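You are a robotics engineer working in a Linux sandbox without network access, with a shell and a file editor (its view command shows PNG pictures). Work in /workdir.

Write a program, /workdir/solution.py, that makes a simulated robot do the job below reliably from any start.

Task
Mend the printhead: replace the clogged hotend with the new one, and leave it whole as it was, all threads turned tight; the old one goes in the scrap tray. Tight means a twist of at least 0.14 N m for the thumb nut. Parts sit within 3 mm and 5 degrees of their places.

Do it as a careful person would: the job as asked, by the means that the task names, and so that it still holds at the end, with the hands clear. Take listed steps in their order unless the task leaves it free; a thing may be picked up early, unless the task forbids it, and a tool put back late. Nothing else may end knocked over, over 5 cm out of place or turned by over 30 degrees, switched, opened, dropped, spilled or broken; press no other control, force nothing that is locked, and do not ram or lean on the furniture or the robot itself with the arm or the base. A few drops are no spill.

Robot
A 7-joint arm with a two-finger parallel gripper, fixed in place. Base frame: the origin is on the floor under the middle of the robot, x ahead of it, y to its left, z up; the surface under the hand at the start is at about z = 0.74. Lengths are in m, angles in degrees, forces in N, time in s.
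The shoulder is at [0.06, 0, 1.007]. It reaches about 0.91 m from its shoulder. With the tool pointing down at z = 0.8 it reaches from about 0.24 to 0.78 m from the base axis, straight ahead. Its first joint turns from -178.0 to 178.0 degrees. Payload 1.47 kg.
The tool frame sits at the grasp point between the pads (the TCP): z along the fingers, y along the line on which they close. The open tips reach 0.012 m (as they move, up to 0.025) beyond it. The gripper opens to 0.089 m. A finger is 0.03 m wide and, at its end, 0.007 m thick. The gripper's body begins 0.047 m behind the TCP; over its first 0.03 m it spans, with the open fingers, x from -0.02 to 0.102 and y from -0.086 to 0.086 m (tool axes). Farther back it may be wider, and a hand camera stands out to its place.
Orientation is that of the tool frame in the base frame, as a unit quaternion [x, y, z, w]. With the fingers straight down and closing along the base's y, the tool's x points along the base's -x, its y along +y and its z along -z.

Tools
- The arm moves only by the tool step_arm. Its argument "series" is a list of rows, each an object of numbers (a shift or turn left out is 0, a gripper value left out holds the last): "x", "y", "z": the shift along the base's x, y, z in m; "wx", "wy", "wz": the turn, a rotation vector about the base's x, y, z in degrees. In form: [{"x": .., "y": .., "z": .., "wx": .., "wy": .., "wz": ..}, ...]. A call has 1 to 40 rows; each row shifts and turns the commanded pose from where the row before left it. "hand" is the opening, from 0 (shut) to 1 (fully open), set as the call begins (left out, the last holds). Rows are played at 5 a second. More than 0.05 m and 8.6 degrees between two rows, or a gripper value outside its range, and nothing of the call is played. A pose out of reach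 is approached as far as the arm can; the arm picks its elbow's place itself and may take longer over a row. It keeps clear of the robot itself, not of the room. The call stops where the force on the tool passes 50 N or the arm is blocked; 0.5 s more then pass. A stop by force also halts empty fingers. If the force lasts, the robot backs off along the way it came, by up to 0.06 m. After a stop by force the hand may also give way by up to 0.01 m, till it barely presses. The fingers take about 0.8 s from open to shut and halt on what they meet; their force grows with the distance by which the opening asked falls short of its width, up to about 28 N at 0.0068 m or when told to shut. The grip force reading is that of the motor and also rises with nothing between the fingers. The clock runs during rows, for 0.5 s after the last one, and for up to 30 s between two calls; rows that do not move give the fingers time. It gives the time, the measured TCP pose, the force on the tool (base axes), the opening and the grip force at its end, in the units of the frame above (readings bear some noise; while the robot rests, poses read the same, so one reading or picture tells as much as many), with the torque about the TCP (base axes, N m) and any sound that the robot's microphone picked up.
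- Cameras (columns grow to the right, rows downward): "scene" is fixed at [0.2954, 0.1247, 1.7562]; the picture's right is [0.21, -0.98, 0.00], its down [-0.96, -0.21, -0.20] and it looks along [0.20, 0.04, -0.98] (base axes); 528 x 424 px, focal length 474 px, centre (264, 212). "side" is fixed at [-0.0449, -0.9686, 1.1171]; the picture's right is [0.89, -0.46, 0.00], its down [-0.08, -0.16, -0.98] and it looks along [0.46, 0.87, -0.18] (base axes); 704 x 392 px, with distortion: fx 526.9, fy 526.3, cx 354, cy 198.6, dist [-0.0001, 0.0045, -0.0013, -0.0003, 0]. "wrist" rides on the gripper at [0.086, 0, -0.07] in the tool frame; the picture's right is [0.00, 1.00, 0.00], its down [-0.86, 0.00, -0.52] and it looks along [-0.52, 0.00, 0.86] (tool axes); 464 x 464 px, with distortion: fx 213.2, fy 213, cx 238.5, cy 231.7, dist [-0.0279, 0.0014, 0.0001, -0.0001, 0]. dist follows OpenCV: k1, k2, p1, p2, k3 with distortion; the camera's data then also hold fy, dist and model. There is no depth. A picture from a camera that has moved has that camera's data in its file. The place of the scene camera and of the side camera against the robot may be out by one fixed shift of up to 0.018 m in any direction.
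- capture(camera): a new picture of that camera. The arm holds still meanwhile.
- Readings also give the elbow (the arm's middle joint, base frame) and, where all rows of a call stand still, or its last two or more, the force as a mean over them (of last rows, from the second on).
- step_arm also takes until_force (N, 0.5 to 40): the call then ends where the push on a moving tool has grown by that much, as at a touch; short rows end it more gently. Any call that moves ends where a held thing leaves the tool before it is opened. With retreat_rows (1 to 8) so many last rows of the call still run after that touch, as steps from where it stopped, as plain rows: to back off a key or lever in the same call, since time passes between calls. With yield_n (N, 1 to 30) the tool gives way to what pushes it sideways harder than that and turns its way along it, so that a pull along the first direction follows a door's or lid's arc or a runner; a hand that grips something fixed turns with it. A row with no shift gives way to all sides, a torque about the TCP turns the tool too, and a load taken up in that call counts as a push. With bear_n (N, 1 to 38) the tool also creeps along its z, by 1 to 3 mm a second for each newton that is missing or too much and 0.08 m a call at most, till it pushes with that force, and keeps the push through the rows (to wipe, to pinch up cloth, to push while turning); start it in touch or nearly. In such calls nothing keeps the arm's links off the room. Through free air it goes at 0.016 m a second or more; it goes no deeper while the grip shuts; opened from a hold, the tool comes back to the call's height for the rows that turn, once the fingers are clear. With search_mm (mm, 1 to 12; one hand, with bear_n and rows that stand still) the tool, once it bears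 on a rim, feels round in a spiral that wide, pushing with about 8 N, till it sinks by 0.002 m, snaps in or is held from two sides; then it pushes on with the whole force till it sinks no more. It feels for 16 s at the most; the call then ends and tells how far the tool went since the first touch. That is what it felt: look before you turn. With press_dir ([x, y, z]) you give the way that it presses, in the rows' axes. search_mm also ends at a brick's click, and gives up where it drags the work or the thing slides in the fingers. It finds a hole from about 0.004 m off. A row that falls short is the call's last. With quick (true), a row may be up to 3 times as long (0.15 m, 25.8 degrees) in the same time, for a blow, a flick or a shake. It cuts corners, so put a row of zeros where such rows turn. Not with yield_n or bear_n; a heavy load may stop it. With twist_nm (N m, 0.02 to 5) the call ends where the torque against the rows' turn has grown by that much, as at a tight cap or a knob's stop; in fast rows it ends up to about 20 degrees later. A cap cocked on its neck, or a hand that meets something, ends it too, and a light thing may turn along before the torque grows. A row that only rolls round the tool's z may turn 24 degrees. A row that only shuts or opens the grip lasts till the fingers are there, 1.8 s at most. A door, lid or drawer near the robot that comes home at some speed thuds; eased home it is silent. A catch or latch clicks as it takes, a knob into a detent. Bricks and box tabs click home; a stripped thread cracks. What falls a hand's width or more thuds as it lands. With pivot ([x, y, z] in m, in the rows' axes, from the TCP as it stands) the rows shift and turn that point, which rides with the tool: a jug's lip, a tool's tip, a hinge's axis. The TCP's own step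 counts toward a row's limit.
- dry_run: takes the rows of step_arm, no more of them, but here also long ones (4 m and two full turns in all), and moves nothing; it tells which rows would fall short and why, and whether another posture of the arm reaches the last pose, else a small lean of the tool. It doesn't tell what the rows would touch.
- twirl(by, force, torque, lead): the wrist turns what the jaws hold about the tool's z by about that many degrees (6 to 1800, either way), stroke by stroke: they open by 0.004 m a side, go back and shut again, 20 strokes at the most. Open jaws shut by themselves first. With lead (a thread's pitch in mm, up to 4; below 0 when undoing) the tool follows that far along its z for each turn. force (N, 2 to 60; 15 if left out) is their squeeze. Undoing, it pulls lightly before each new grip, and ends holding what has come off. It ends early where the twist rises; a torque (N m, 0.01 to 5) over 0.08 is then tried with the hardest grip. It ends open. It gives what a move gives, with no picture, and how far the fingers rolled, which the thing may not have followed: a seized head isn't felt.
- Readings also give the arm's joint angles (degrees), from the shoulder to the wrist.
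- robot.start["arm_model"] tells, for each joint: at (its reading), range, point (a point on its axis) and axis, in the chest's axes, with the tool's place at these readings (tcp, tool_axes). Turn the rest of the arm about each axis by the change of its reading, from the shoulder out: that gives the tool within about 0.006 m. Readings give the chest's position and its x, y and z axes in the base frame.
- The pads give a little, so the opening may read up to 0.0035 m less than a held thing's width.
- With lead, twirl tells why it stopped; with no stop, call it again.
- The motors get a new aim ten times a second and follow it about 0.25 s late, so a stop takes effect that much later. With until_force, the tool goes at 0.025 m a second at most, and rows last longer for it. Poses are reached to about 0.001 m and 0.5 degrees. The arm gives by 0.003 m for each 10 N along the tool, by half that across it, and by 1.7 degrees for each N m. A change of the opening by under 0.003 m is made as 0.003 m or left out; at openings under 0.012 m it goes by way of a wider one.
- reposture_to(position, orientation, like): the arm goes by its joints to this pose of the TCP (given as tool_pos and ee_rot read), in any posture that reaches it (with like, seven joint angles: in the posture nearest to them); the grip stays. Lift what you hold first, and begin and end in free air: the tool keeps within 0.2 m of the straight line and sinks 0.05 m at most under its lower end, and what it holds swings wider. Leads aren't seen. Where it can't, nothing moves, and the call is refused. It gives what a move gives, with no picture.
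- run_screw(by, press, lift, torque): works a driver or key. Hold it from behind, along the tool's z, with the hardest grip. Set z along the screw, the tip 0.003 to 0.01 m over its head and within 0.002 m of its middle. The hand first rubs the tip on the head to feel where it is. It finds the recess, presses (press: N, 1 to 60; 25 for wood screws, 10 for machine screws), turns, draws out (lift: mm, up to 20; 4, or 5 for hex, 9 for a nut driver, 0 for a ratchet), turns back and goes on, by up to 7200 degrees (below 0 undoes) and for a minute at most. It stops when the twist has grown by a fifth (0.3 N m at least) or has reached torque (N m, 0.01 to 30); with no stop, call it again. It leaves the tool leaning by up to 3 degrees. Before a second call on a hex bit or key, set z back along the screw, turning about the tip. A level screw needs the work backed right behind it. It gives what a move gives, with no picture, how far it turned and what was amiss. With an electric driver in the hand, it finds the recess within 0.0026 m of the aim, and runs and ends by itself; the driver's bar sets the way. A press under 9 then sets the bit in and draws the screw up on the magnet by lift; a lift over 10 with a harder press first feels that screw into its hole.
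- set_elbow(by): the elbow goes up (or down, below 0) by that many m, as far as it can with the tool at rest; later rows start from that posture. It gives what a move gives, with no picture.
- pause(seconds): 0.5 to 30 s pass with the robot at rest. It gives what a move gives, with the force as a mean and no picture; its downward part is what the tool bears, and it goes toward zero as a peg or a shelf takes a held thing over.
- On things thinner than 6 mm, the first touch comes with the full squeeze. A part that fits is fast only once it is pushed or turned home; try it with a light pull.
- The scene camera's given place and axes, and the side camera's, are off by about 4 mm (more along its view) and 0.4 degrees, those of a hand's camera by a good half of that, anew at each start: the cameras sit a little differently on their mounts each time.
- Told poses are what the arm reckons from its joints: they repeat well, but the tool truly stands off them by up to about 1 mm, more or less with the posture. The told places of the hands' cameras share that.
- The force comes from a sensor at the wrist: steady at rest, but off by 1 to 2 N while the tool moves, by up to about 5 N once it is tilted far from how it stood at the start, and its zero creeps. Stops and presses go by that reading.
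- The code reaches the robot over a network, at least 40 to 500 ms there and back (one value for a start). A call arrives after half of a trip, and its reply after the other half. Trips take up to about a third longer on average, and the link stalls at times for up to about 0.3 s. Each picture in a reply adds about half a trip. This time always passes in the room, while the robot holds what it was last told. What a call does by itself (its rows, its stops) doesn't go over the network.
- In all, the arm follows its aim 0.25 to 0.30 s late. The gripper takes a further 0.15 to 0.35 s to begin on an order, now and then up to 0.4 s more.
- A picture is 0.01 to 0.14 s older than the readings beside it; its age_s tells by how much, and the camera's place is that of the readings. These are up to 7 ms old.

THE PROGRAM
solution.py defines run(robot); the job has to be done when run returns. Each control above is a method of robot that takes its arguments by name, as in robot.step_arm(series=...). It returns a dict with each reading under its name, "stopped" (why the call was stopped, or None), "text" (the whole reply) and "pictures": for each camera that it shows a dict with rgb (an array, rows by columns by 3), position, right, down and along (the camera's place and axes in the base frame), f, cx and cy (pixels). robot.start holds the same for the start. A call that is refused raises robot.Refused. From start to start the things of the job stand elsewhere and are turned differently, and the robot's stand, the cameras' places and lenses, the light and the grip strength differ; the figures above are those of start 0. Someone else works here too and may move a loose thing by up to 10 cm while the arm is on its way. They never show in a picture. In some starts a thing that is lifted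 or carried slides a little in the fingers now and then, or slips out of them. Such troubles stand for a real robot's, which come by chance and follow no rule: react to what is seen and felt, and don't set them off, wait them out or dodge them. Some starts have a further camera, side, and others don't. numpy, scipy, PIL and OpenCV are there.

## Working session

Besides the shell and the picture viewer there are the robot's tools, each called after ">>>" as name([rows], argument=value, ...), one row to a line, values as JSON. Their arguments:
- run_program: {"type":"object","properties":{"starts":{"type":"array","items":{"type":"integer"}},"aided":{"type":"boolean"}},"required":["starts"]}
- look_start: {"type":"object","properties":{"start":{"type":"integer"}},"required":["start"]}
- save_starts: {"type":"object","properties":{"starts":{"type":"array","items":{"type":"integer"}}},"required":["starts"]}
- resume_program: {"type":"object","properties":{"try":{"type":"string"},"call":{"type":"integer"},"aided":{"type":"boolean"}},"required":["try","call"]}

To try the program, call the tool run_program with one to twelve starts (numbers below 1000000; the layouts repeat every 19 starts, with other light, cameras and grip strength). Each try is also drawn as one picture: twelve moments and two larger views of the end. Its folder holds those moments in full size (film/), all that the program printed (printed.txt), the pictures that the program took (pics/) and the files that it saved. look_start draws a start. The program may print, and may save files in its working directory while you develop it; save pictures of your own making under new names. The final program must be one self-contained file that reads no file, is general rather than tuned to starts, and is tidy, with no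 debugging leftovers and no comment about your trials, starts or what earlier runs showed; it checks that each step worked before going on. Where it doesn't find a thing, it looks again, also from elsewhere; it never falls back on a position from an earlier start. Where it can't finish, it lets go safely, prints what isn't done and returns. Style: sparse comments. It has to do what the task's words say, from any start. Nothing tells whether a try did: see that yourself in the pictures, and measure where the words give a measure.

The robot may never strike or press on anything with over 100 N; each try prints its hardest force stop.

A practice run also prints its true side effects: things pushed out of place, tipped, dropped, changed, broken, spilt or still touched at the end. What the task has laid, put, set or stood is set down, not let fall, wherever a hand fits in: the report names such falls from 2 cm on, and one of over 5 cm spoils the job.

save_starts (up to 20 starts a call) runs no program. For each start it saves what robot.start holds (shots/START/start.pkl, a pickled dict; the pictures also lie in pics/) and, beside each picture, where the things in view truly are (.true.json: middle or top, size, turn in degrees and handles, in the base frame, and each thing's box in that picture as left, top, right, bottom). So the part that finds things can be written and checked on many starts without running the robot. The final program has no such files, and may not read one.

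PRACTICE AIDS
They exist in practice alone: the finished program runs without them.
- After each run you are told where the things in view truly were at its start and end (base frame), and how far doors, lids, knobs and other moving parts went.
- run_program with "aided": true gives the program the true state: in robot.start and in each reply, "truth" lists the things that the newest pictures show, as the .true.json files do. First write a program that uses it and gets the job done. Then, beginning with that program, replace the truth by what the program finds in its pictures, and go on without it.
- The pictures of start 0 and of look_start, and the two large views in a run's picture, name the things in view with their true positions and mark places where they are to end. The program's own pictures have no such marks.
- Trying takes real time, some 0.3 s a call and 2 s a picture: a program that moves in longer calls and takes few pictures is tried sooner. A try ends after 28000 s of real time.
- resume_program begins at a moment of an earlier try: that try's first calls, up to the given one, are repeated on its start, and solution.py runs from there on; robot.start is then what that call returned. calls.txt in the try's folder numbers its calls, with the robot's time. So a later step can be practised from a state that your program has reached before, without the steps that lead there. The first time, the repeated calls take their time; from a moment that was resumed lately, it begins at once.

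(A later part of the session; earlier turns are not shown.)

```bash
cd /workdir/dev; wc -l *.py; cat p1_vision.py
```

```text
    8 build.py
    6 ed.py
   16 geo1.py
   59 geo2.py
   44 lib.py
   19 mont.py
  555 p1_vision.py
  122 p2_arm.py
  713 p3_job.py
    8 see.py
   36 shim.py
   17 slides.py
   20 t.py
   76 tools.py
   20 vis0.py
 1719 total
"""Mend the printhead: take off cover, nut and bar, swap the hotend, and put it all back."""
import contextlib
import itertools

import cv2
import numpy as np
from scipy.ndimage import maximum_filter
from scipy.spatial.transform import Rotation

MM = 0.001
X, Y, Z = np.eye(3)
CHANCE = np.random.default_rng(0)


class Trouble(Exception):
    """The job cannot go on."""


class Mishap(Trouble):
    """A step failed in a way that a fresh look and another try may mend."""


# ---------------------------------------------------------------- geometry

def first(entry):
    return entry[0]


def unit(vector):
    return vector / np.linalg.norm(vector)


def spin(axis, degrees):
    T = np.eye(4)
    T[:3, :3] = cv2.Rodrigues(np.radians(degrees) * np.asarray(axis, float))[0]
    return T


def pose(p=(0, 0, 0), yaw=0.0):
    T = spin(Z, yaw)
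    T[:3, 3] = p
    return T


DOWN = spin(Y, 180)
FACES = [pose(), DOWN, spin(X, 90), spin(X, -90), spin(Y, 90), spin(Y, -90)]
QUARTER_TURNS = np.array([pose(yaw=yaw) @ face for face in FACES for yaw in (0, 90, 180, 270)])


def raised(T, by):
    return pose((0, 0, by)) @ T


def nudged(T, step):
    """T shifted by step[:3] and turned about its own origin by step[3:] (radians), in outer axes."""
    N = T.copy()
    N[:3, :3] = cv2.Rodrigues(np.asarray(step[3:6], float))[0] @ T[:3, :3]
    N[:3, 3] += step[:3]
    return N


def inverse(T):
    return np.linalg.inv(T)


def carry(T, points):
    return np.asarray(points, float) @ T[:3, :3].T + T[:3, 3]


def yaw_of(T):
    return np.degrees(np.arctan2(T[1, 0], T[0, 0]))


def tilt_of(T):
    return np.degrees(np.arccos(np.clip(T[2, 2], -1, 1)))


def wrap(degrees):
    return (degrees + 180) % 360 - 180


def turn_between(A, B):
    return np.degrees(Rotation.from_matrix(B[:3, :3] @ A[:3, :3].T).as_rotvec())


def angle(A, B):
    return np.linalg.norm(turn_between(A, B))


def gap(A, B):
    return np.linalg.norm(A[:3, 3] - B[:3, 3])


def rectangle(x0, x1, y0, y1):
    return np.array([[x0, y0], [x1, y0], [x1, y1], [x0, y1]], float)


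def circle(x, y, r, n=16):
    a = np.arange(n) * 2 * np.pi / n
    return np.stack([x + r * np.cos(a), y + r * np.sin(a)], 1)


def grid(xs, ys, zs):
    return np.stack(np.meshgrid(xs, ys, zs, indexing='ij'), -1).astype(float)


def hidden(eye, points, things, grow):
    """Which points lie behind a box of the things, the boxes grown by that much."""
    hit = np.zeros(len(points), bool)
    for model, T in things:
        back = inverse(T)
        start = carry(back, points).T[:, None].astype(np.float32)
        ray = carry(back, eye)[:, None, None].astype(np.float32) - start
        ray[np.abs(ray) < 1e-9] = 1e-9
        low, high = (model.boxes + [[-grow], [grow]]).transpose(1, 2, 0)[..., None].astype(np.float32)
        a, b = (low - start) / ray, (high - start) / ray
        near, far = np.minimum(a, b).max(0), np.maximum(a, b).min(0)
        hit |= ((near < far) & (far > 0) & (near < 1)).any(0)
    return hit


def clearance(moving, fixed):
    """A lower bound of the distance between two lists of (model, pose), by separating axes."""
    def solids(things):
        return (np.concatenate([carry(T, m.boxes.mean(1)) for m, T in things]),
                np.concatenate([np.tile(T[:3, :3].T, (len(m.boxes), 1, 1)) for m, T in things]),
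                np.concatenate([m.boxes[:, 1] - m.boxes[:, 0] for m, _ in things]) / 2)

    a, b = solids(moving), solids(fixed)
    i, j = np.indices((len(a[0]), len(b[0]))).reshape(2, -1)
    crossed = np.cross(a[1][i][:, :, None], b[1][j][:, None]).reshape(-1, 9, 3)
    axes = np.concatenate([a[1][i], b[1][j], crossed], 1)
    size = np.linalg.norm(axes, axis=2)
    apart = np.abs(axes @ (a[0][i] - b[0][j])[:, :, None])
    for (_, frames, halves), k in ((a, i), (b, j)):
        apart -= np.abs(axes @ frames[k].transpose(0, 2, 1)) @ halves[k][:, :, None]
    return np.where(size > 0.01, apart[..., 0] / np.maximum(size, 0.01), -1).max(1).min()


# ---------------------------------------------------------------- models (mm)

class Model:
    """Boxes that a thing fills, and points on its edges with the tone seen inside each.

    `blob` is what a search looks for first: a tone, the place of a patch of it and the patch's size."""

    def __init__(self, *boxes, blob=None):
        self.boxes = MM * np.array(boxes, float).reshape(-1, 3, 2).transpose(0, 2, 1)
        self.blob = blob
        self.point, self.along, self.out, self.face_a, self.face_b = (np.zeros((0, 3)) for _ in range(5))
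        self.tone = np.zeros(0, 'U6')
        self.crease, self.fine = np.zeros(0, bool), np.zeros(0, bool)

    def edge(self, a, b, out, face_a, face_b, tone, crease=False, fine=False, inset=1.0, step=2.0):
        a, b = np.asarray(a, float), np.asarray(b, float)
        length = np.linalg.norm(b - a)
        along = (b - a) / length
        n = max(1, int(round((length - 2 * inset) / step)))
        s = inset + (np.arange(n) + 0.5) * (length - 2 * inset) / n
        self.point = np.concatenate([self.point, MM * (a + s[:, None] * along)])
        each = dict(along=along, out=out, face_a=face_a, face_b=face_b, tone=tone, crease=crease, fine=fine)
        for name, value in each.items():
            setattr(self, name, np.concatenate([getattr(self, name), [value] * n]))

    @staticmethod
    def sides(outline):
        for a, b in zip(outline, np.roll(outline, -1, 0)):
            yield a, b, np.array([b[1] - a[1], a[0] - b[0], 0]) / np.linalg.norm(b - a)

    def mark(self, outline, z, tone, face=np.eye(4), **options):
        for a, b, out in self.sides(outline):
            self.edge(*carry(face, [[*a, z], [*b, z], out, Z, Z]), tone, **options)

    def prism(self, outline, z0, z1, tone, **options):
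        sides = list(self.sides(outline))
        for (a, b, out), (_, _, following) in zip(sides, sides[1:] + sides[:1]):
            self.edge([*a, z1], [*b, z1], out + Z, out, Z, tone, **options)
            self.edge([*a, z0], [*b, z0], out - Z, out, -Z, tone, **options)
            if z1 - z0 > 2 * options.get('inset', 1) + 3:
                self.edge([*b, z0], [*b, z1], out + following, out, following, tone, **options)

    def corners(self):
        pick = np.array(list(itertools.product((0, 1), repeat=3)))
        return self.boxes[:, pick, [0, 1, 2]].reshape(-1, 3)

    def lowest(self, T):
        return carry(T, self.corners())[:, 2].min()


def head_model():
    """Origin on the table under the hotend's seat; x to the nozzle, y to the threaded stud."""
    lugs = [(*sorted((i * x0, i * x1)), *sorted((j * y0, j * y1)), 30, 36)
            for x0, x1, y0, y1 in ((13.5, 16.2, 5.6, 10.4), (7.6, 13.3, 11.5, 15.3), (14.3, 20.1, 33.1, 37.1))
            for i in (-1, 1) for j in (-1, 1)]
    m = Model((-124, 76, -62.5, 62.5, 0, 4), (-84, 36, -42, 42, 4, 30), (-96, 48, -30, 30, 4, 30),
              (-90, 42, -36, 36, 4, 30), (-101, -74, -47, 47, 4, 12), (26, 53, -47, 47, 4, 12),
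              (-120, -96, -7, 7, 8, 23), (-91, -49, -13, 29, 30, 40),
              (-4.5, 4.5, 21.5, 30.5, 30, 46), (-3, 3, 23, 29, 46, 62),
              (-4.5, 4.5, -30.5, -21.5, 30, 46), (-3, 3, -29, -23, 46, 58), *lugs,
              blob=('dark', (-70, 8, 40), 10))
    m.prism(rectangle(-124, 76, -62.5, 62.5), 0.8, 4, 'dark', inset=9, step=5)
    body = np.array([[-84, -42], [36, -42], [48, -30], [48, 30], [36, 42], [-84, 42], [-96, 30], [-96, -30]], float)
    for a, b, out in m.sides(body):
        m.edge([*a, 30], [*b, 30], out + Z, out, Z, 'light', inset=2, step=3)
    for x, out in ((-39.8, -X), (-34, X)):
        m.edge([x, -39, 30.8], [x, 39, 30.8], out, Z, Z, 'teal')
    m.mark(circle(-69.9, 8, 17.3, 32), 40, 'dark', inset=0, step=4)
    m.mark(circle(-69.9, 8, 5.2, 12), 41.6, 'light', inset=0, step=4)
    return m


def cover_model():
    m = Model((-23, 23, -40, 40, -21.7, 21.7), blob=('grey', (0, 0, 0), 22))
    m.prism(rectangle(-22.8, 22.8, -39.8, 39.8), -21.7, 21.6, 'any', step=3)
    for s in (-1, 1):
        m.edge([15.8 * s, -20, 22.4], [15.8 * s, 20, 22.4], s * X, Z, Z, 'dark', step=1.5)
        for x in 6.65 * np.arange(-1.5, 2) + 1.3 * s:
            for z, cap in ((23.2, Z), (22.4, -Z)):
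                m.edge([x, -20, z], [x, 20, z], s * X + cap, s * X, cap, 'light', fine=True, step=4)
        for x in 6.65 * np.arange(-2, 3):
            m.edge([x - 1, 21.8 * s, 22.4], [x + 1, 21.8 * s, 22.4], s * Y, Z, Z, 'dark', inset=0, step=0.5)
    for a, b, out in m.sides(rectangle(-23.1, 23.1, -40.1, 40.1)):
        for z, way in ((13.2, -Z), (17.1, Z)):
            m.edge([*a, z], [*b, z], way, out, out, 'teal', fine=True, inset=3, step=5)
    m.edge([23, -11.5, -0.5], [23, 11.5, -0.5], Z, X, X, 'dark', step=1)
    for s in (-1, 1):
        m.edge([23, 11.5 * s, -0.5], [23, 11.5 * s, -15], s * Y, X, X, 'dark', step=1)
    return m


def nut_model():
    m = Model((-10, 10, -4, 4, -3, 7), (-4, 4, -10, 10, -3, 7), (-7.2, 7.2, -7.2, 7.2, -3, 7), (-5, 5, -5, 5, -7, -3),
              blob=('dark', (0, 0, 2), 7))
    m.prism(circle(0, 0, 10, 24), -3, 7, 'dark', inset=0, step=1.5)
    m.mark(circle(0, 0, 3, 12), 7, 'dark', fine=True, inset=0)
    m.mark(circle(0, 0, 6, 36), 7, 'brass', DOWN, inset=0)
    m.mark(circle(0, 0, 3, 12), 7, 'dark', DOWN, fine=True, inset=0)
    return m


def bar_model():
    m = Model((-7, 7, -34, 34, -4, 4), blob=('red', (0, 0, 2), 15))
    m.prism(rectangle(-7, 7, -34, 34), -4, 4, 'red', crease=True, inset=3, step=1.5)
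    for y, face in itertools.product((-26, 26), FACES[:2]):
        m.mark(circle(0, y, 3.4, 12), 4, 'dark', face, fine=True, inset=0)
    return m


def hotend_model():
    """Origin in the middle of the heatsink; x to the nozzle."""
    m = Model((-13, 13, -11, 11, -8, 8), (17, 29, -9, 9, -6, 6), (29, 35.4, -3, 3, -3, 3),
              blob=('blue', (0, 0, 0), 9))
    m.prism(rectangle(-12.9, 12.9, -10.8, 10.8), -7.9, 7.9, 'blue', step=1.5)
    m.prism(rectangle(17.1, 28.8, -8.8, 8.8), -6, 6, 'any', crease=True, step=1.2)
    return m


def tray_model():
    m = Model((-65, 65, -50, 50, 0, 4), (-65, -59, -50, 50, 4, 22), (59, 65, -50, 50, 4, 22),
              (-65, 65, -50, -44, 4, 22), (-65, 65, 44, 50, 4, 22), blob=('red', (0, 0, 12), 35))
    m.prism(rectangle(-65, 65, -50, 50), 1, 22, 'red', inset=10, step=4)
    return m


def tip_reach(width):
    """How far the fingertips stand beyond the TCP at this opening."""
    return MM * np.interp(width / MM, [0, 20, 30, 46, 60, 70, 89], [24.5, 25.3, 25, 23.5, 21, 18.8, 12.3])


def hand_model(width, whole=True):
    """The hand in the tool frame; if not whole, only what its own camera sees of it."""
    half, tip = width / 2 / MM, tip_reach(width) / MM
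    links = ((15, 0, 7, 53, 0), (11, 0, 13, 45, 11), (19, 0, 17, 55, 40), (19, 0, 31, 70, 48), (14, 0, 46, 80, 59))
    fingers = [(-x, x, *sorted((s * (half + y0), s * (half + y1))), tip - back, tip - front)
               for x, y0, y1, back, front in links for s in (-1, 1)]
    body = [(-25, 102, -86, 86, -77, -47), (-50, 112, -90, 90, -260, -77)] if whole else [(-40, 34, -70, 70, -200, -47)]
    return Model(*fingers, *body)


HEAD, COVER, NUT, BAR, HOTEND, TRAY = head_model(), cover_model(), nut_model(), bar_model(), hotend_model(), tray_model()
TABLE = Model((-2000, 2000, -2000, 2000, -100, 0))
LEAFLET = Model((-218, 218, 0, 330, -120, 0))
for side in (-X, X):
    LEAFLET.edge(210 * side, 210 * side + 320 * Y, side, Z, Z, 'light', step=5)


# ---------------------------------------------------------------- pictures

class Picture:
    """A camera picture; `hand` lists the (model, pose) of the fingers that hide part of it."""

    def __init__(self, data, hand=(), mount=np.eye(4)):
        self.rgb = cv2.GaussianBlur(data['rgb'].astype(np.float32), (0, 0), 0.6)
        self.told = np.eye(4)
        self.told[:3] = np.column_stack([data['right'], data['down'], data['along'], data['position']])
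        self.camera = self.told @ mount
        self.lens = np.array([[data['f'], 0, data['cx'] - 0.5], [0, data.get('fy', data['f']), data['cy'] - 0.5], [0, 0, 1]])
        self.dist = np.array(data.get('dist', np.zeros(5)), float)
        self.hand = hand
        r, g, b = (np.log(self.rgb[..., i] + 12) for i in range(3))
        light = np.log(self.rgb.mean(2) + 12)
        self.tones = dict(light=light, dark=-light, grey=-np.abs(r - b), red=r - g, blue=1.6 * (b - g), teal=g - r,
                          brass=r - b)
        h, w = light.shape
        coarse = np.stack(np.meshgrid(np.arange(2, w, 4), np.arange(2, h, 4)), -1)
        free = ~hidden(self.eye, self.eye + self.rays(coarse), hand, 2 * MM)
        self.free = cv2.resize(free.reshape(coarse.shape[:2]).astype(np.float32), (w, h))

    @property
    def eye(self):
        return self.camera[:3, 3]

    def project(self, points, camera=None):
        p = carry(inverse(self.camera if camera is None else camera), points)
        depth = np.maximum(p[..., 2], 1e-3)
        x, y = p[..., 0] / depth, p[..., 1] / depth
        r2 = np.minimum(x * x + y * y, 4)
        k1, k2, p1, p2, k3 = self.dist
        radial = 1 + r2 * (k1 + r2 * (k2 + r2 * k3))
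        u = x * radial + 2 * p1 * x * y + p2 * (r2 + 2 * x * x)
        v = y * radial + p1 * (r2 + 2 * y * y) + 2 * p2 * x * y
        return np.clip(np.stack([u, v], -1) * self.lens.diagonal()[:2] + self.lens[:2, 2], -5000, 5000)

    def rays(self, pixels):
        flat = cv2.undistortPoints(np.asarray(pixels, float).reshape(-1, 1, 2), self.lens, self.dist).reshape(-1, 2)
        return np.column_stack([flat, np.ones(len(flat))]) @ self.camera[:3, :3].T

    def inside(self, pixels, margin=0):
        h, w = self.free.shape
        return np.all((pixels >= margin) & (pixels <= np.array([w, h]) - 1 - margin), -1)

    def shows(self, pixels):
        return self.inside(pixels, 1) & (sample(self.free, pixels) > 0.9)

    def in_sight(self, points, others=()):
        """The pixels of the points, and which of them nothing known hides."""
        pixels = self.project(points)
        seen = self.shows(pixels)
        seen[seen] = ~hidden(self.eye, points[seen], others, 2 * MM)
        return pixels, seen

    def colour(self, points):
        return np.median(sample(self.rgb, self.project(points)).reshape(-1, 3), 0) + 12


def sample(image, pixels):
    flat = pixels.astype(np.float32).reshape(len(pixels), -1, 2)
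    values = cv2.remap(image, flat, None, cv2.INTER_LINEAR, borderMode=cv2.BORDER_REPLICATE)
    return values.reshape(pixels.shape[:-1] + image.shape[2:])


# ---------------------------------------------------------------- fitting models to edges

def find_edges(picture, model, T, reach, others=()):
    """For each visible edge point of the model at T: where the picture shows that edge, within reach pixels."""
    points = carry(T, model.point)
    eye = carry(inverse(T), picture.eye) - model.point
    eye /= np.linalg.norm(eye, axis=1, keepdims=True)
    a, b = (eye * model.face_a).sum(1), (eye * model.face_b).sum(1)
    flat = (model.face_a == model.face_b).all(1)
    outline = (a > 0) != (b > 0)
    crease = (np.minimum(a, b) > 0.25) & model.crease
    use = np.flatnonzero((outline | crease | (flat & (a > 0.25))) & picture.inside(picture.project(points), 4))
    lifted = points[use] + 1.5 * MM * eye[use] @ T[:3, :3].T
    use = use[~(hidden(picture.eye, lifted, [(model, T)], -0.3 * MM)
                | hidden(picture.eye, points[use], picture.hand, 0.8 * MM)
                | hidden(picture.eye, lifted, others, 0.3 * MM))]
    if len(use) == 0:
        return use, np.zeros((0, 2)), np.zeros((0, 2)), np.zeros(0), np.zeros(0)
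    at = picture.project(points[use])
    along = picture.project(carry(T, model.point[use] + MM * model.along[use])) - at
    along /= np.linalg.norm(along, axis=1, keepdims=True) + 1e-9
    normal = along[:, ::-1] * [1, -1]
    out = picture.project(carry(T, model.point[use] + MM * model.out[use])) - at
    normal *= np.sign((normal * out).sum(1))[:, None]

    s = np.arange(-reach - 2, reach + 2.01, 0.5)
    line = at[:, None] + s[None, :, None] * normal[:, None]
    lines = [line + k * along[:, None] for k in (-1.3, 0, 1.3)]
    colour = sum(sample(picture.rgb, q) for q in lines) / 3
    slope = np.linalg.norm(colour[:, 5:-3] - colour[:, 3:-5], axis=2)
    logs = np.log(colour + 12)
    contrast = np.abs(logs[:, 1:-7] - logs[:, 7:-1]).max(2)
    tone = np.where(crease[use], 'any', model.tone[use])
    for name in set(tone) - {'any'}:
        rows = tone == name
        profile = sum(sample(picture.tones[name], q[rows]) for q in lines) / 3
        contrast[rows] = profile[:, 1:-7] - profile[:, 7:-1]
    gate = np.clip((contrast - 0.03) / 0.15, 0, 1)
    s = s[4:-4]
    best = np.argmax(np.sqrt(slope) * gate * np.exp(-0.5 * (s / reach) ** 2), 1)
    rows = np.arange(len(use))
    for _ in range(3):
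        best = np.clip(best, 1, len(s) - 2)
        best += np.argmax(slope[rows[:, None], best[:, None] + [-1, 0, 1]], 1) - 1
    peaked = (best > 0) & (best < len(s) - 1)
    best = np.clip(best, 1, len(s) - 2)
    left, mid, right = (slope[rows, best + k] for k in (-1, 0, 1))
    offset = s[best] + 0.5 * np.clip(0.5 * (right - left) / np.maximum(2 * mid - left - right, 1e-6), -0.5, 0.5)
    return use, at + offset[:, None] * normal, normal, offset, gate[rows, best] * peaked


def bearing(pictures, model, T, others=()):
    """For each visible edge point of the model at T: how well the pictures bear it out, from 0 to 1."""
    found = [find_edges(picture, model, T, 2, others) for picture in pictures]
    return np.concatenate([trust * np.exp(-0.5 * (offset / 0.8) ** 2) for *_, offset, trust in found])


def support(pictures, model, T, others=()):
    borne = bearing(pictures, model, T, others)
    return borne.sum() / max(len(borne), 20)


def fit(pictures, model, state, spread, others=(), reaches=(6, 4, 3, 2, 2)):
    """Edge fit over a vector of unknowns q with the prior widths `spread`; gives state(q).

    state(q) is the model's pose and the camera's mount (None: as it is).
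    One more unknown takes up how far blur swells or shrinks the outline."""
    spread = np.append(np.maximum(spread, 1e-6), 0.3)
    q = np.zeros(len(spread))

    def errors(values, found):
        T, mount = state(values)
        return np.concatenate([
            ((p.project(carry(T, model.point[use]), None if mount is None else p.told @ mount) - at) * normal).sum(1)
            + values[-1] * (model.tone[use] == model.tone[0])
            for p, (use, at, normal, _, _) in zip(pictures, found)])

    for reach in reaches:
        T, mount = state(q)
        for picture in pictures if mount is not None else ():
            picture.camera = picture.told @ mount
        found = [find_edges(picture, model, T, reach, others) for picture in pictures]
        trust = np.concatenate([f[4] for f in found])
        if trust.sum() < 8:
            break
        error = errors(q, found)
        slopes = np.stack([errors(q + 1e-5 * d, found) - error for d in np.eye(len(q))], 1) / 1e-5
        step = np.zeros(len(q))
        for scale in (reach / 2, reach / 3, reach / 4, reach / 4):
            weighted = slopes.T * trust / (1 + ((error + slopes @ step) / scale) ** 2)
            step = -np.linalg.solve(weighted @ slopes + np.diag(spread ** -2), weighted @ error + q / spread ** 2)
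        q = q + step
    return state(q)


def fit_pose(pictures, model, T, shift, turn, others=(), axes=np.eye(3), **options):
    """The model's pose near T, and its support; shift (mm) and turn (degrees) are the prior widths along the axes."""
    def state(q):
        return nudged(T, np.concatenate([axes @ q[:3], axes @ q[3:6]])), None

    fitted, _ = fit(pictures, model, state, [*MM * np.array(shift), *np.radians(turn)], others, **options)
    return fitted, support(pictures, model, fitted, others)


# ---------------------------------------------------------------- searching pictures

def glance(picture, model, poses, depth):
    """How well the tones just inside and outside the model's bold edges suit each of the poses."""
    pick = np.flatnonzero(~model.fine)
    pick = pick[::max(1, len(pick) // 150)]
    point, out, tone = model.point[pick], model.out[pick], model.tone[pick]
    R, t = poses[:, :3, :3], poses[:, None, :3, 3]
    eye = (picture.eye - t) @ R - point
    a, b = ((eye * face[pick]).sum(2) > 0 for face in (model.face_a, model.face_b))
    facing = (a != b) | (a & (model.face_a == model.face_b).all(1)[pick])
    inner, outer = (picture.project((point + s * depth * out) @ R.transpose(0, 2, 1) + t) for s in (-1, 1))
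    contrast = np.abs(np.log(sample(picture.rgb, inner) + 12) - np.log(sample(picture.rgb, outer) + 12)).max(2) - 0.1
    for name in set(tone) - {'any'}:
        own = tone == name
        contrast[:, own] = sample(picture.tones[name], inner[:, own]) - sample(picture.tones[name], outer[:, own])
    seen = facing & picture.shows(inner) & picture.shows(outer)
    return (np.clip(contrast / 0.35, -1, 1) * seen).sum(1) / (0.7 * seen.sum(1) + 0.3 * facing.sum(1) + 1)


def blobs(pictures, model, middle, radius, levels, others, count):
    """The places round the middle, at these levels, where the pictures best show the model's patch of tone."""
    tone, _, size = model.blob
    step = float(np.clip(size / 3, 3, 8))
    span = np.arange(-radius, radius, step * MM)
    points = grid(middle[0] + span, middle[1] + span, levels)
    total = 0
    for picture in pictures:
        pixels, seen = picture.in_sight(points, others)
        weight = seen.astype(np.float32)
        image = sample(picture.tones[tone], pixels) * weight
        centre, around = (cv2.GaussianBlur(image, (0, 0), s) / (cv2.GaussianBlur(weight, (0, 0), s) + 1e-4)
                          for s in (size / step, 2 * size / step))
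        total += (centre - around).reshape(weight.shape) * weight / len(pictures)
    peaks = (total == maximum_filter(total, (5, 5, 9))) & (total > 0.03)
    return points[peaks][np.argsort(-total[peaks])[:count]]


def scattered(poses, pivot, spread):
    """The poses shifted and turned about the pivot at random; spread gives the six widths."""
    steps = CHANCE.normal(size=(len(poses), 6)) * spread
    moved = poses.copy()
    moved[:, :3, :3] = Rotation.from_rotvec(steps[:, 3:]).as_matrix() @ poses[:, :3, :3]
    moved[:, :3, 3] += steps[:, :3] + (poses - moved)[:, :3, :3] @ pivot
    return moved


def find(pictures, model, centre, faces, level=None, others=()):
    """Poses of the model with its patch of tone near the centre, as (evidence, support, pose), best first.

    It lies on one of the faces, on a surface at the level if that is given; with no faces it may lean any way."""
    _, anchor, size = model.blob
    anchor = MM * np.array(anchor)
    radius = np.linalg.norm(model.point - anchor, axis=1).max()
    depth = max(2.5 * MM, radius / 35, size * MM / 6)
    free = np.array([1, 1, level is None, not faces, not faces, 1], float)
    spread = free * np.repeat([depth, 1.5 * depth / radius], 3)

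    starts = [pose(centre - carry(face, anchor)) @ face for face in faces or QUARTER_TURNS]
    if level is not None:
        starts = [raised(T, level - model.lowest(T)) for T in starts]
    poses = scattered(np.repeat(starts, 4000 // len(starts), 0), anchor, np.append(spread[:3], 9 * free[3:]))
    for keep, width in ((16, 1), (12, 0.7), (8, 0.4), (4, 0)):
        scores = sum(glance(picture, model, poses, depth) for picture in pictures) / len(pictures)
        order = np.argsort(-scores)
        kinds = np.einsum('nij,kij->nk', poses[order], QUARTER_TURNS).argmax(1)
        best = order[np.sort(np.unique(kinds, return_index=True)[1])[:keep]]
        best = best[scores[best] > max(0.2, scores.max() - 0.15 - 0.2 * width)]
        if len(best) == 0:
            return []
        poses = np.concatenate([poses[best], scattered(np.repeat(poses[best], 100, 0), anchor, width * spread)])
    found = []
    for T in poses[:len(best)]:
        T, _ = fit_pose(pictures, model, T, 5 * free[:3] + (0, 0, 0.5), 8 * free[3:], others)
        borne = bearing(pictures, model, T, others)
        tones = np.mean([glance(picture, model, T[None], depth) for picture in pictures])
        merit = (borne.sum() / max(len(borne), 20) + tones) / 2
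        found.append(((merit - 0.3) * len(borne), merit, T))
    return sorted(found, key=first, reverse=True)


def find_leaflet(pictures, head, white):
    """The pose of the leaning sheet behind the printhead, from the line on which it stands; or None."""
    step = 4 * MM
    points = carry(head, grid(np.arange(-0.6, 0.6, step), np.arange(0.06, 0.6, step), 0)[:, :, 0])
    paper = np.zeros(points.shape[:2], bool)
    for picture in pictures:
        pixels, seen = picture.in_sight(points, [(HEAD, head), (COVER, head @ pose((0, 0, 0.054)))])
        logs = np.log((sample(picture.rgb, pixels) + 12) / white)
        paper |= seen & (np.ptp(logs, axis=2) < 0.2) & (logs.mean(2) > -0.35)
    _, labels, stats, _ = cv2.connectedComponentsWithStats(paper.astype(np.uint8))
    areas = stats[1:, cv2.CC_STAT_AREA] * step ** 2
    if len(areas) == 0 or areas.max() < 0.01:
        return None
    local = carry(inverse(head), points[labels == 1 + areas.argmax()])[:, :2].astype(np.float32)
    hull = cv2.approxPolyDP(cv2.convexHull(local), 1.5 * step, True)[:, 0].astype(float)
    a, b, _ = max(Model.sides(hull), key=lambda s: np.linalg.norm(s[1] - s[0]) * max(0, -s[2][1]) ** 4)
    foot = head @ pose((*(a + b) / 2, 0), np.degrees(np.arctan2(*(b - a)[::-1])))
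    poses = np.array([foot @ pose((x, 0, 0)) @ spin(X, 56) for x in np.arange(-0.15, 0.15, 0.003)])
    return poses[sum(glance(picture, LEAFLET, poses, 0.008) for picture in pictures).argmax()]
```

```bash
cd /workdir/dev; cat p2_arm.py; cat shim.py; cat build.py; cat lg.sh; cat ed.py
```

```text
# ---------------------------------------------------------------- the arm

FULL_OPENING = 0.089
STILL = [{'x': 0.0}]


class Arm:
    def __init__(self, robot):
        self.robot = robot
        self.read(robot.start)
        self.mount = np.eye(4)
        self.opening = FULL_OPENING
        self.eye = carry(inverse(self.tool), robot.start['pictures']['wrist']['position'])
        model = robot.start['arm_model']
        joints, axis = np.array(model['point']), np.array(model['axis'][6])
        self.shoulder = joints[1] + robot.start['chest position']
        self.span = np.linalg.norm(joints[3] - joints[1]) + np.linalg.norm(joints[5] - joints[3])
        hand = model['tcp'] - joints[5]
        self.hand_length, self.wrist_offset = abs(hand @ axis), np.linalg.norm(np.cross(hand, axis))

    def read(self, reply):
        self.tool = pose(reply['tool_pos'])
        self.tool[:3, :3] = Rotation.from_quat(reply['ee_rot']).as_matrix()
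        self.width = reply['grip_width']
        self.roll = reply['joint angles'][6]
        self.text = reply['text']
        log('      ', reply['t'], np.round(self.tool[:3, 3] * 1e3, 1), f'yaw {yaw_of(self.tool @ DOWN):.1f} lean {tilt_of(self.tool @ DOWN):.1f}', 'F', reply.get('mean force', reply['force']), 'w', self.width, 'j', [round(j) for j in reply['joint angles']], reply['stopped'] or '', [l for l in self.text.split('\n') if l.startswith('heard')] or '') #DBG
        remember(self, reply) #DBG
        return reply['stopped']

    def heading(self, point):
        return np.degrees(np.arctan2(*(point[:2] - self.shoulder[:2])[::-1]))

    def twist(self, T):
        """About the angle of the last joint at this tool pose."""
        return wrap(self.heading(T[:3, 3]) - yaw_of(T @ DOWN) + 180)

    def slack(self, T):
        """How far this tool pose lies within the arm's reach."""
        d = T[:3, 3] - self.hand_length * T[:3, 2] - self.shoulder
        along = d @ T[:3, 2]
        return self.span - np.hypot(np.sqrt(d @ d - along ** 2) - self.wrist_offset, along)

    def reaches(self, T):
        return self.slack(T) > 0.008 and abs(self.twist(T)) < 160 and np.hypot(*T[:2, 3]) > 0.26

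    def upright(self, point, twist=0.0):
        return pose(point, self.heading(point) + 180 - twist) @ DOWN

    def line(self, A, B, step, degrees=7.5):
        """Poses from A to B, turning the way round that the last joint allows."""
        start = self.twist(A)
        if abs(start) > 120 and angle(A, self.tool) < 30:
            start = self.roll + wrap(start - self.roll)
        yaw = wrap(self.heading(B[:3, 3]) - self.heading(A[:3, 3])) + start - self.twist(B)
        if angle(A, B) < 10:
            yaw = 0.0
        rest = turn_between(A, spin(Z, -yaw) @ B)
        n = int(np.ceil(max(gap(A, B) / step, (abs(yaw) + np.linalg.norm(rest)) / degrees) - 1e-6))
        poses = [spin(Z, s * yaw) @ spin(rest, s) @ A for s in np.linspace(0, 1, n + 1)[1:]]
        for k, T in enumerate(poses, 1):
            T[:3, 3] = A[:3, 3] + (B - A)[:3, 3] * k / n
        return poses

    def play(self, rows, **options):
        log('    play', len(rows), options) #DBG
        for first in range(0, len(rows), 40):
            stopped = self.read(self.robot.step_arm(series=rows[first:first + 40], **options))
            if stopped:
                return stopped

    def move(self, *targets, step=0.04, turn=True, rest=0, **options):
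        """Along straight lines through the targets; gives the reason if it was stopped."""
        poses = [self.tool]
        for target in targets:
            poses += self.line(poses[-1], target, step)
        rows = [dict(zip(('x', 'y', 'z', 'wx', 'wy', 'wz'), map(float, [*(B - A)[:3, 3], *(turn_between(A, B) * turn)])))
                for A, B in zip(poses, poses[1:])]
        return self.play(rows + STILL * rest, **options)

    def settle(self, target):
        """Work off what a move left of its error."""
        for _ in range(4):
            turn = angle(self.tool, target) > 0.4
            if gap(self.tool, target) < 0.3 * MM and not turn:
                break
            if self.move(target, step=0.005, turn=turn):
                raise Mishap('the hand met something')

    def feel(self, depth, force, step=0.002):
        """Straight down till a touch; tells whether it was stopped."""
        return bool(self.move(raised(self.tool, -depth), step=step, turn=False, until_force=force))

    def twirl(self, **options):
        return self.read(self.robot.twirl(**options)) or ''

    def set_opening(self, width):
        self.opening = float(np.clip(width, 0, FULL_OPENING))
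        if abs(self.opening - self.width) > MM:
            self.play(STILL * 3, hand=self.opening / FULL_OPENING)

    def unfold(self):
        """Into a posture with the elbow up and the last joint in the middle of its range."""
        heading = float(np.clip(self.heading(self.tool[:3, 3]), -40, 40))
        point = carry(pose(self.shoulder, heading), (0.33, 0, 0))
        point[2] = self.tool[2, 3]
        home = Rotation.from_matrix(self.upright(point)[:3, :3]).as_quat()
        try:
            self.read(self.robot.reposture_to(position=point.tolist(), orientation=home.tolist(),
                                              like=[heading, -10, 0, 120, 0, 70, 0]))
        except self.robot.Refused:
            self.move(self.upright(point))

    def picture(self, camera='wrist'):
        reply = self.robot.capture(camera=camera)
        data = reply['pictures'][camera]
        remember(self, reply, camera) #DBG
        if camera != 'wrist':
            return Picture(data)
        return Picture(data, [(hand_model(self.width, whole=False), self.tool)], self.mount)


import pickle as _pickle
_LOG = dict(calls=0, truth=[], events=[])
_F = open('log.txt', 'w')
_print = print
def log(*a): _print(*a, file=_F, flush=True)
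def print(*a): _print(*a); log('PRINT', *a)
def remember(arm, reply, camera=None):
    if 'arm_model' not in reply: _LOG['calls'] += 1
    if 'truth' in reply: _LOG['truth'] = reply['truth']
    if camera:
        log('    picture', camera, _LOG['calls'])
        _LOG['events'].append(dict(call=_LOG['calls'], tool=arm.tool, width=arm.width, mount=arm.mount, truth=_LOG['truth']))
        _pickle.dump(_LOG['events'], open('events.pkl', 'wb'))
def true_pose(part):
    name = {'cover': 'head cover'}.get(part.name, part.name)
    for t in _LOG['truth']:
        if t['name'] == name and 'centre' in t: return t
def true_hold(job):
    part = job.holding; t = true_pose(part)
    _LOG['events'][-1].update(part=part.name, held=job.held)
    _pickle.dump(_LOG['events'], open('events.pkl', 'wb'))
    if t:
        c = carry(job.arm.tool @ job.held, (0.0112, 0, 0) if part.model is HOTEND else (0, 0, 0))
        log('    TRUE hold', np.round((t['centre'] - c) @ job.arm.tool[:3, :3] * 1e3, 1), 'tilt', t['tilt'], 'dyaw', round(wrap(t['yaw'] - yaw_of(job.arm.tool @ job.held))))

def true_loc(job, part, T, guess):
    t = true_pose(part)
    _LOG['events'][-1].update(locate=part.name, found=T, guess=guess, table=job.table, white=job.white, head=job.head, leaflet=job.leaflet,
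                              poses={p.name: p.pose for p in job.parts if p is not job.holding})
    _pickle.dump(_LOG['events'], open('events.pkl', 'wb'))
    if T is None: log('    LOC none', t and (t['centre'], t['yaw'], t['tilt']))
    else:
        c = carry(T, (0.0112, 0, 0) if part.model is HOTEND else (0, 0, 0.011) if part.model is TRAY else (0, 0, 0))
        log('    LOC', part.name, np.round(c * 1e3, 1), round(yaw_of(T)), round(tilt_of(T)), 'TRUE', t and (np.round((t['centre'] - c) * 1e3, 1), t['yaw'], t['tilt']))
import sys,re
src=''.join(open(f'/workdir/dev/{n}.py').read() for n in ('p1_vision','p2_arm','p3_job'))
if len(sys.argv)>1 and sys.argv[1]=='final':
    src=''.join(l for l in src.splitlines(True) if '#DBG' not in l)
else:
    src+=open('/workdir/dev/shim.py').read()
open('/workdir/solution.py','w').write(src)
compile(src,'s','exec')
#!/bin/bash
# lg.sh RUN [all]
d=$(ls -d /workdir/runs/$1 /workdir/runs/$1_* /workdir/runs/*_start$1 2>/dev/null | tail -1); f=$d/log.txt; [ -f $f ] || f=$d/printed.txt
if [ "$2" = all ]; then cat $f; else grep -v "^    play" $f | grep -v "^       .* j \[[-0-9, ]*\]  $"; fi | sed 's/np.float[0-9]*(\([-0-9.e]*\))/\1/g; s/array//g; s/  */ /g; s/\(\.[0-9][0-9][0-9]\)[0-9]*/\1/g; s/\.0,/,/g; s/: the force on the tool changed by as much.*/ TOUCH/; s/; the commanded pose.*//' | cut -c1-220 | awk '/^ picture/{p=$2 $3; next}{ if(p!=""){print "@" p $0; p=""} else print}'
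def ed(f,*pairs):
    p=f'/workdir/dev/{f}.py'; s=open(p).read()
    for a,b in zip(pairs[::2],pairs[1::2]):
        assert s.count(a)==1,(s.count(a),a)
        s=s.replace(a,b)
    open(p,'w').write(s)
```

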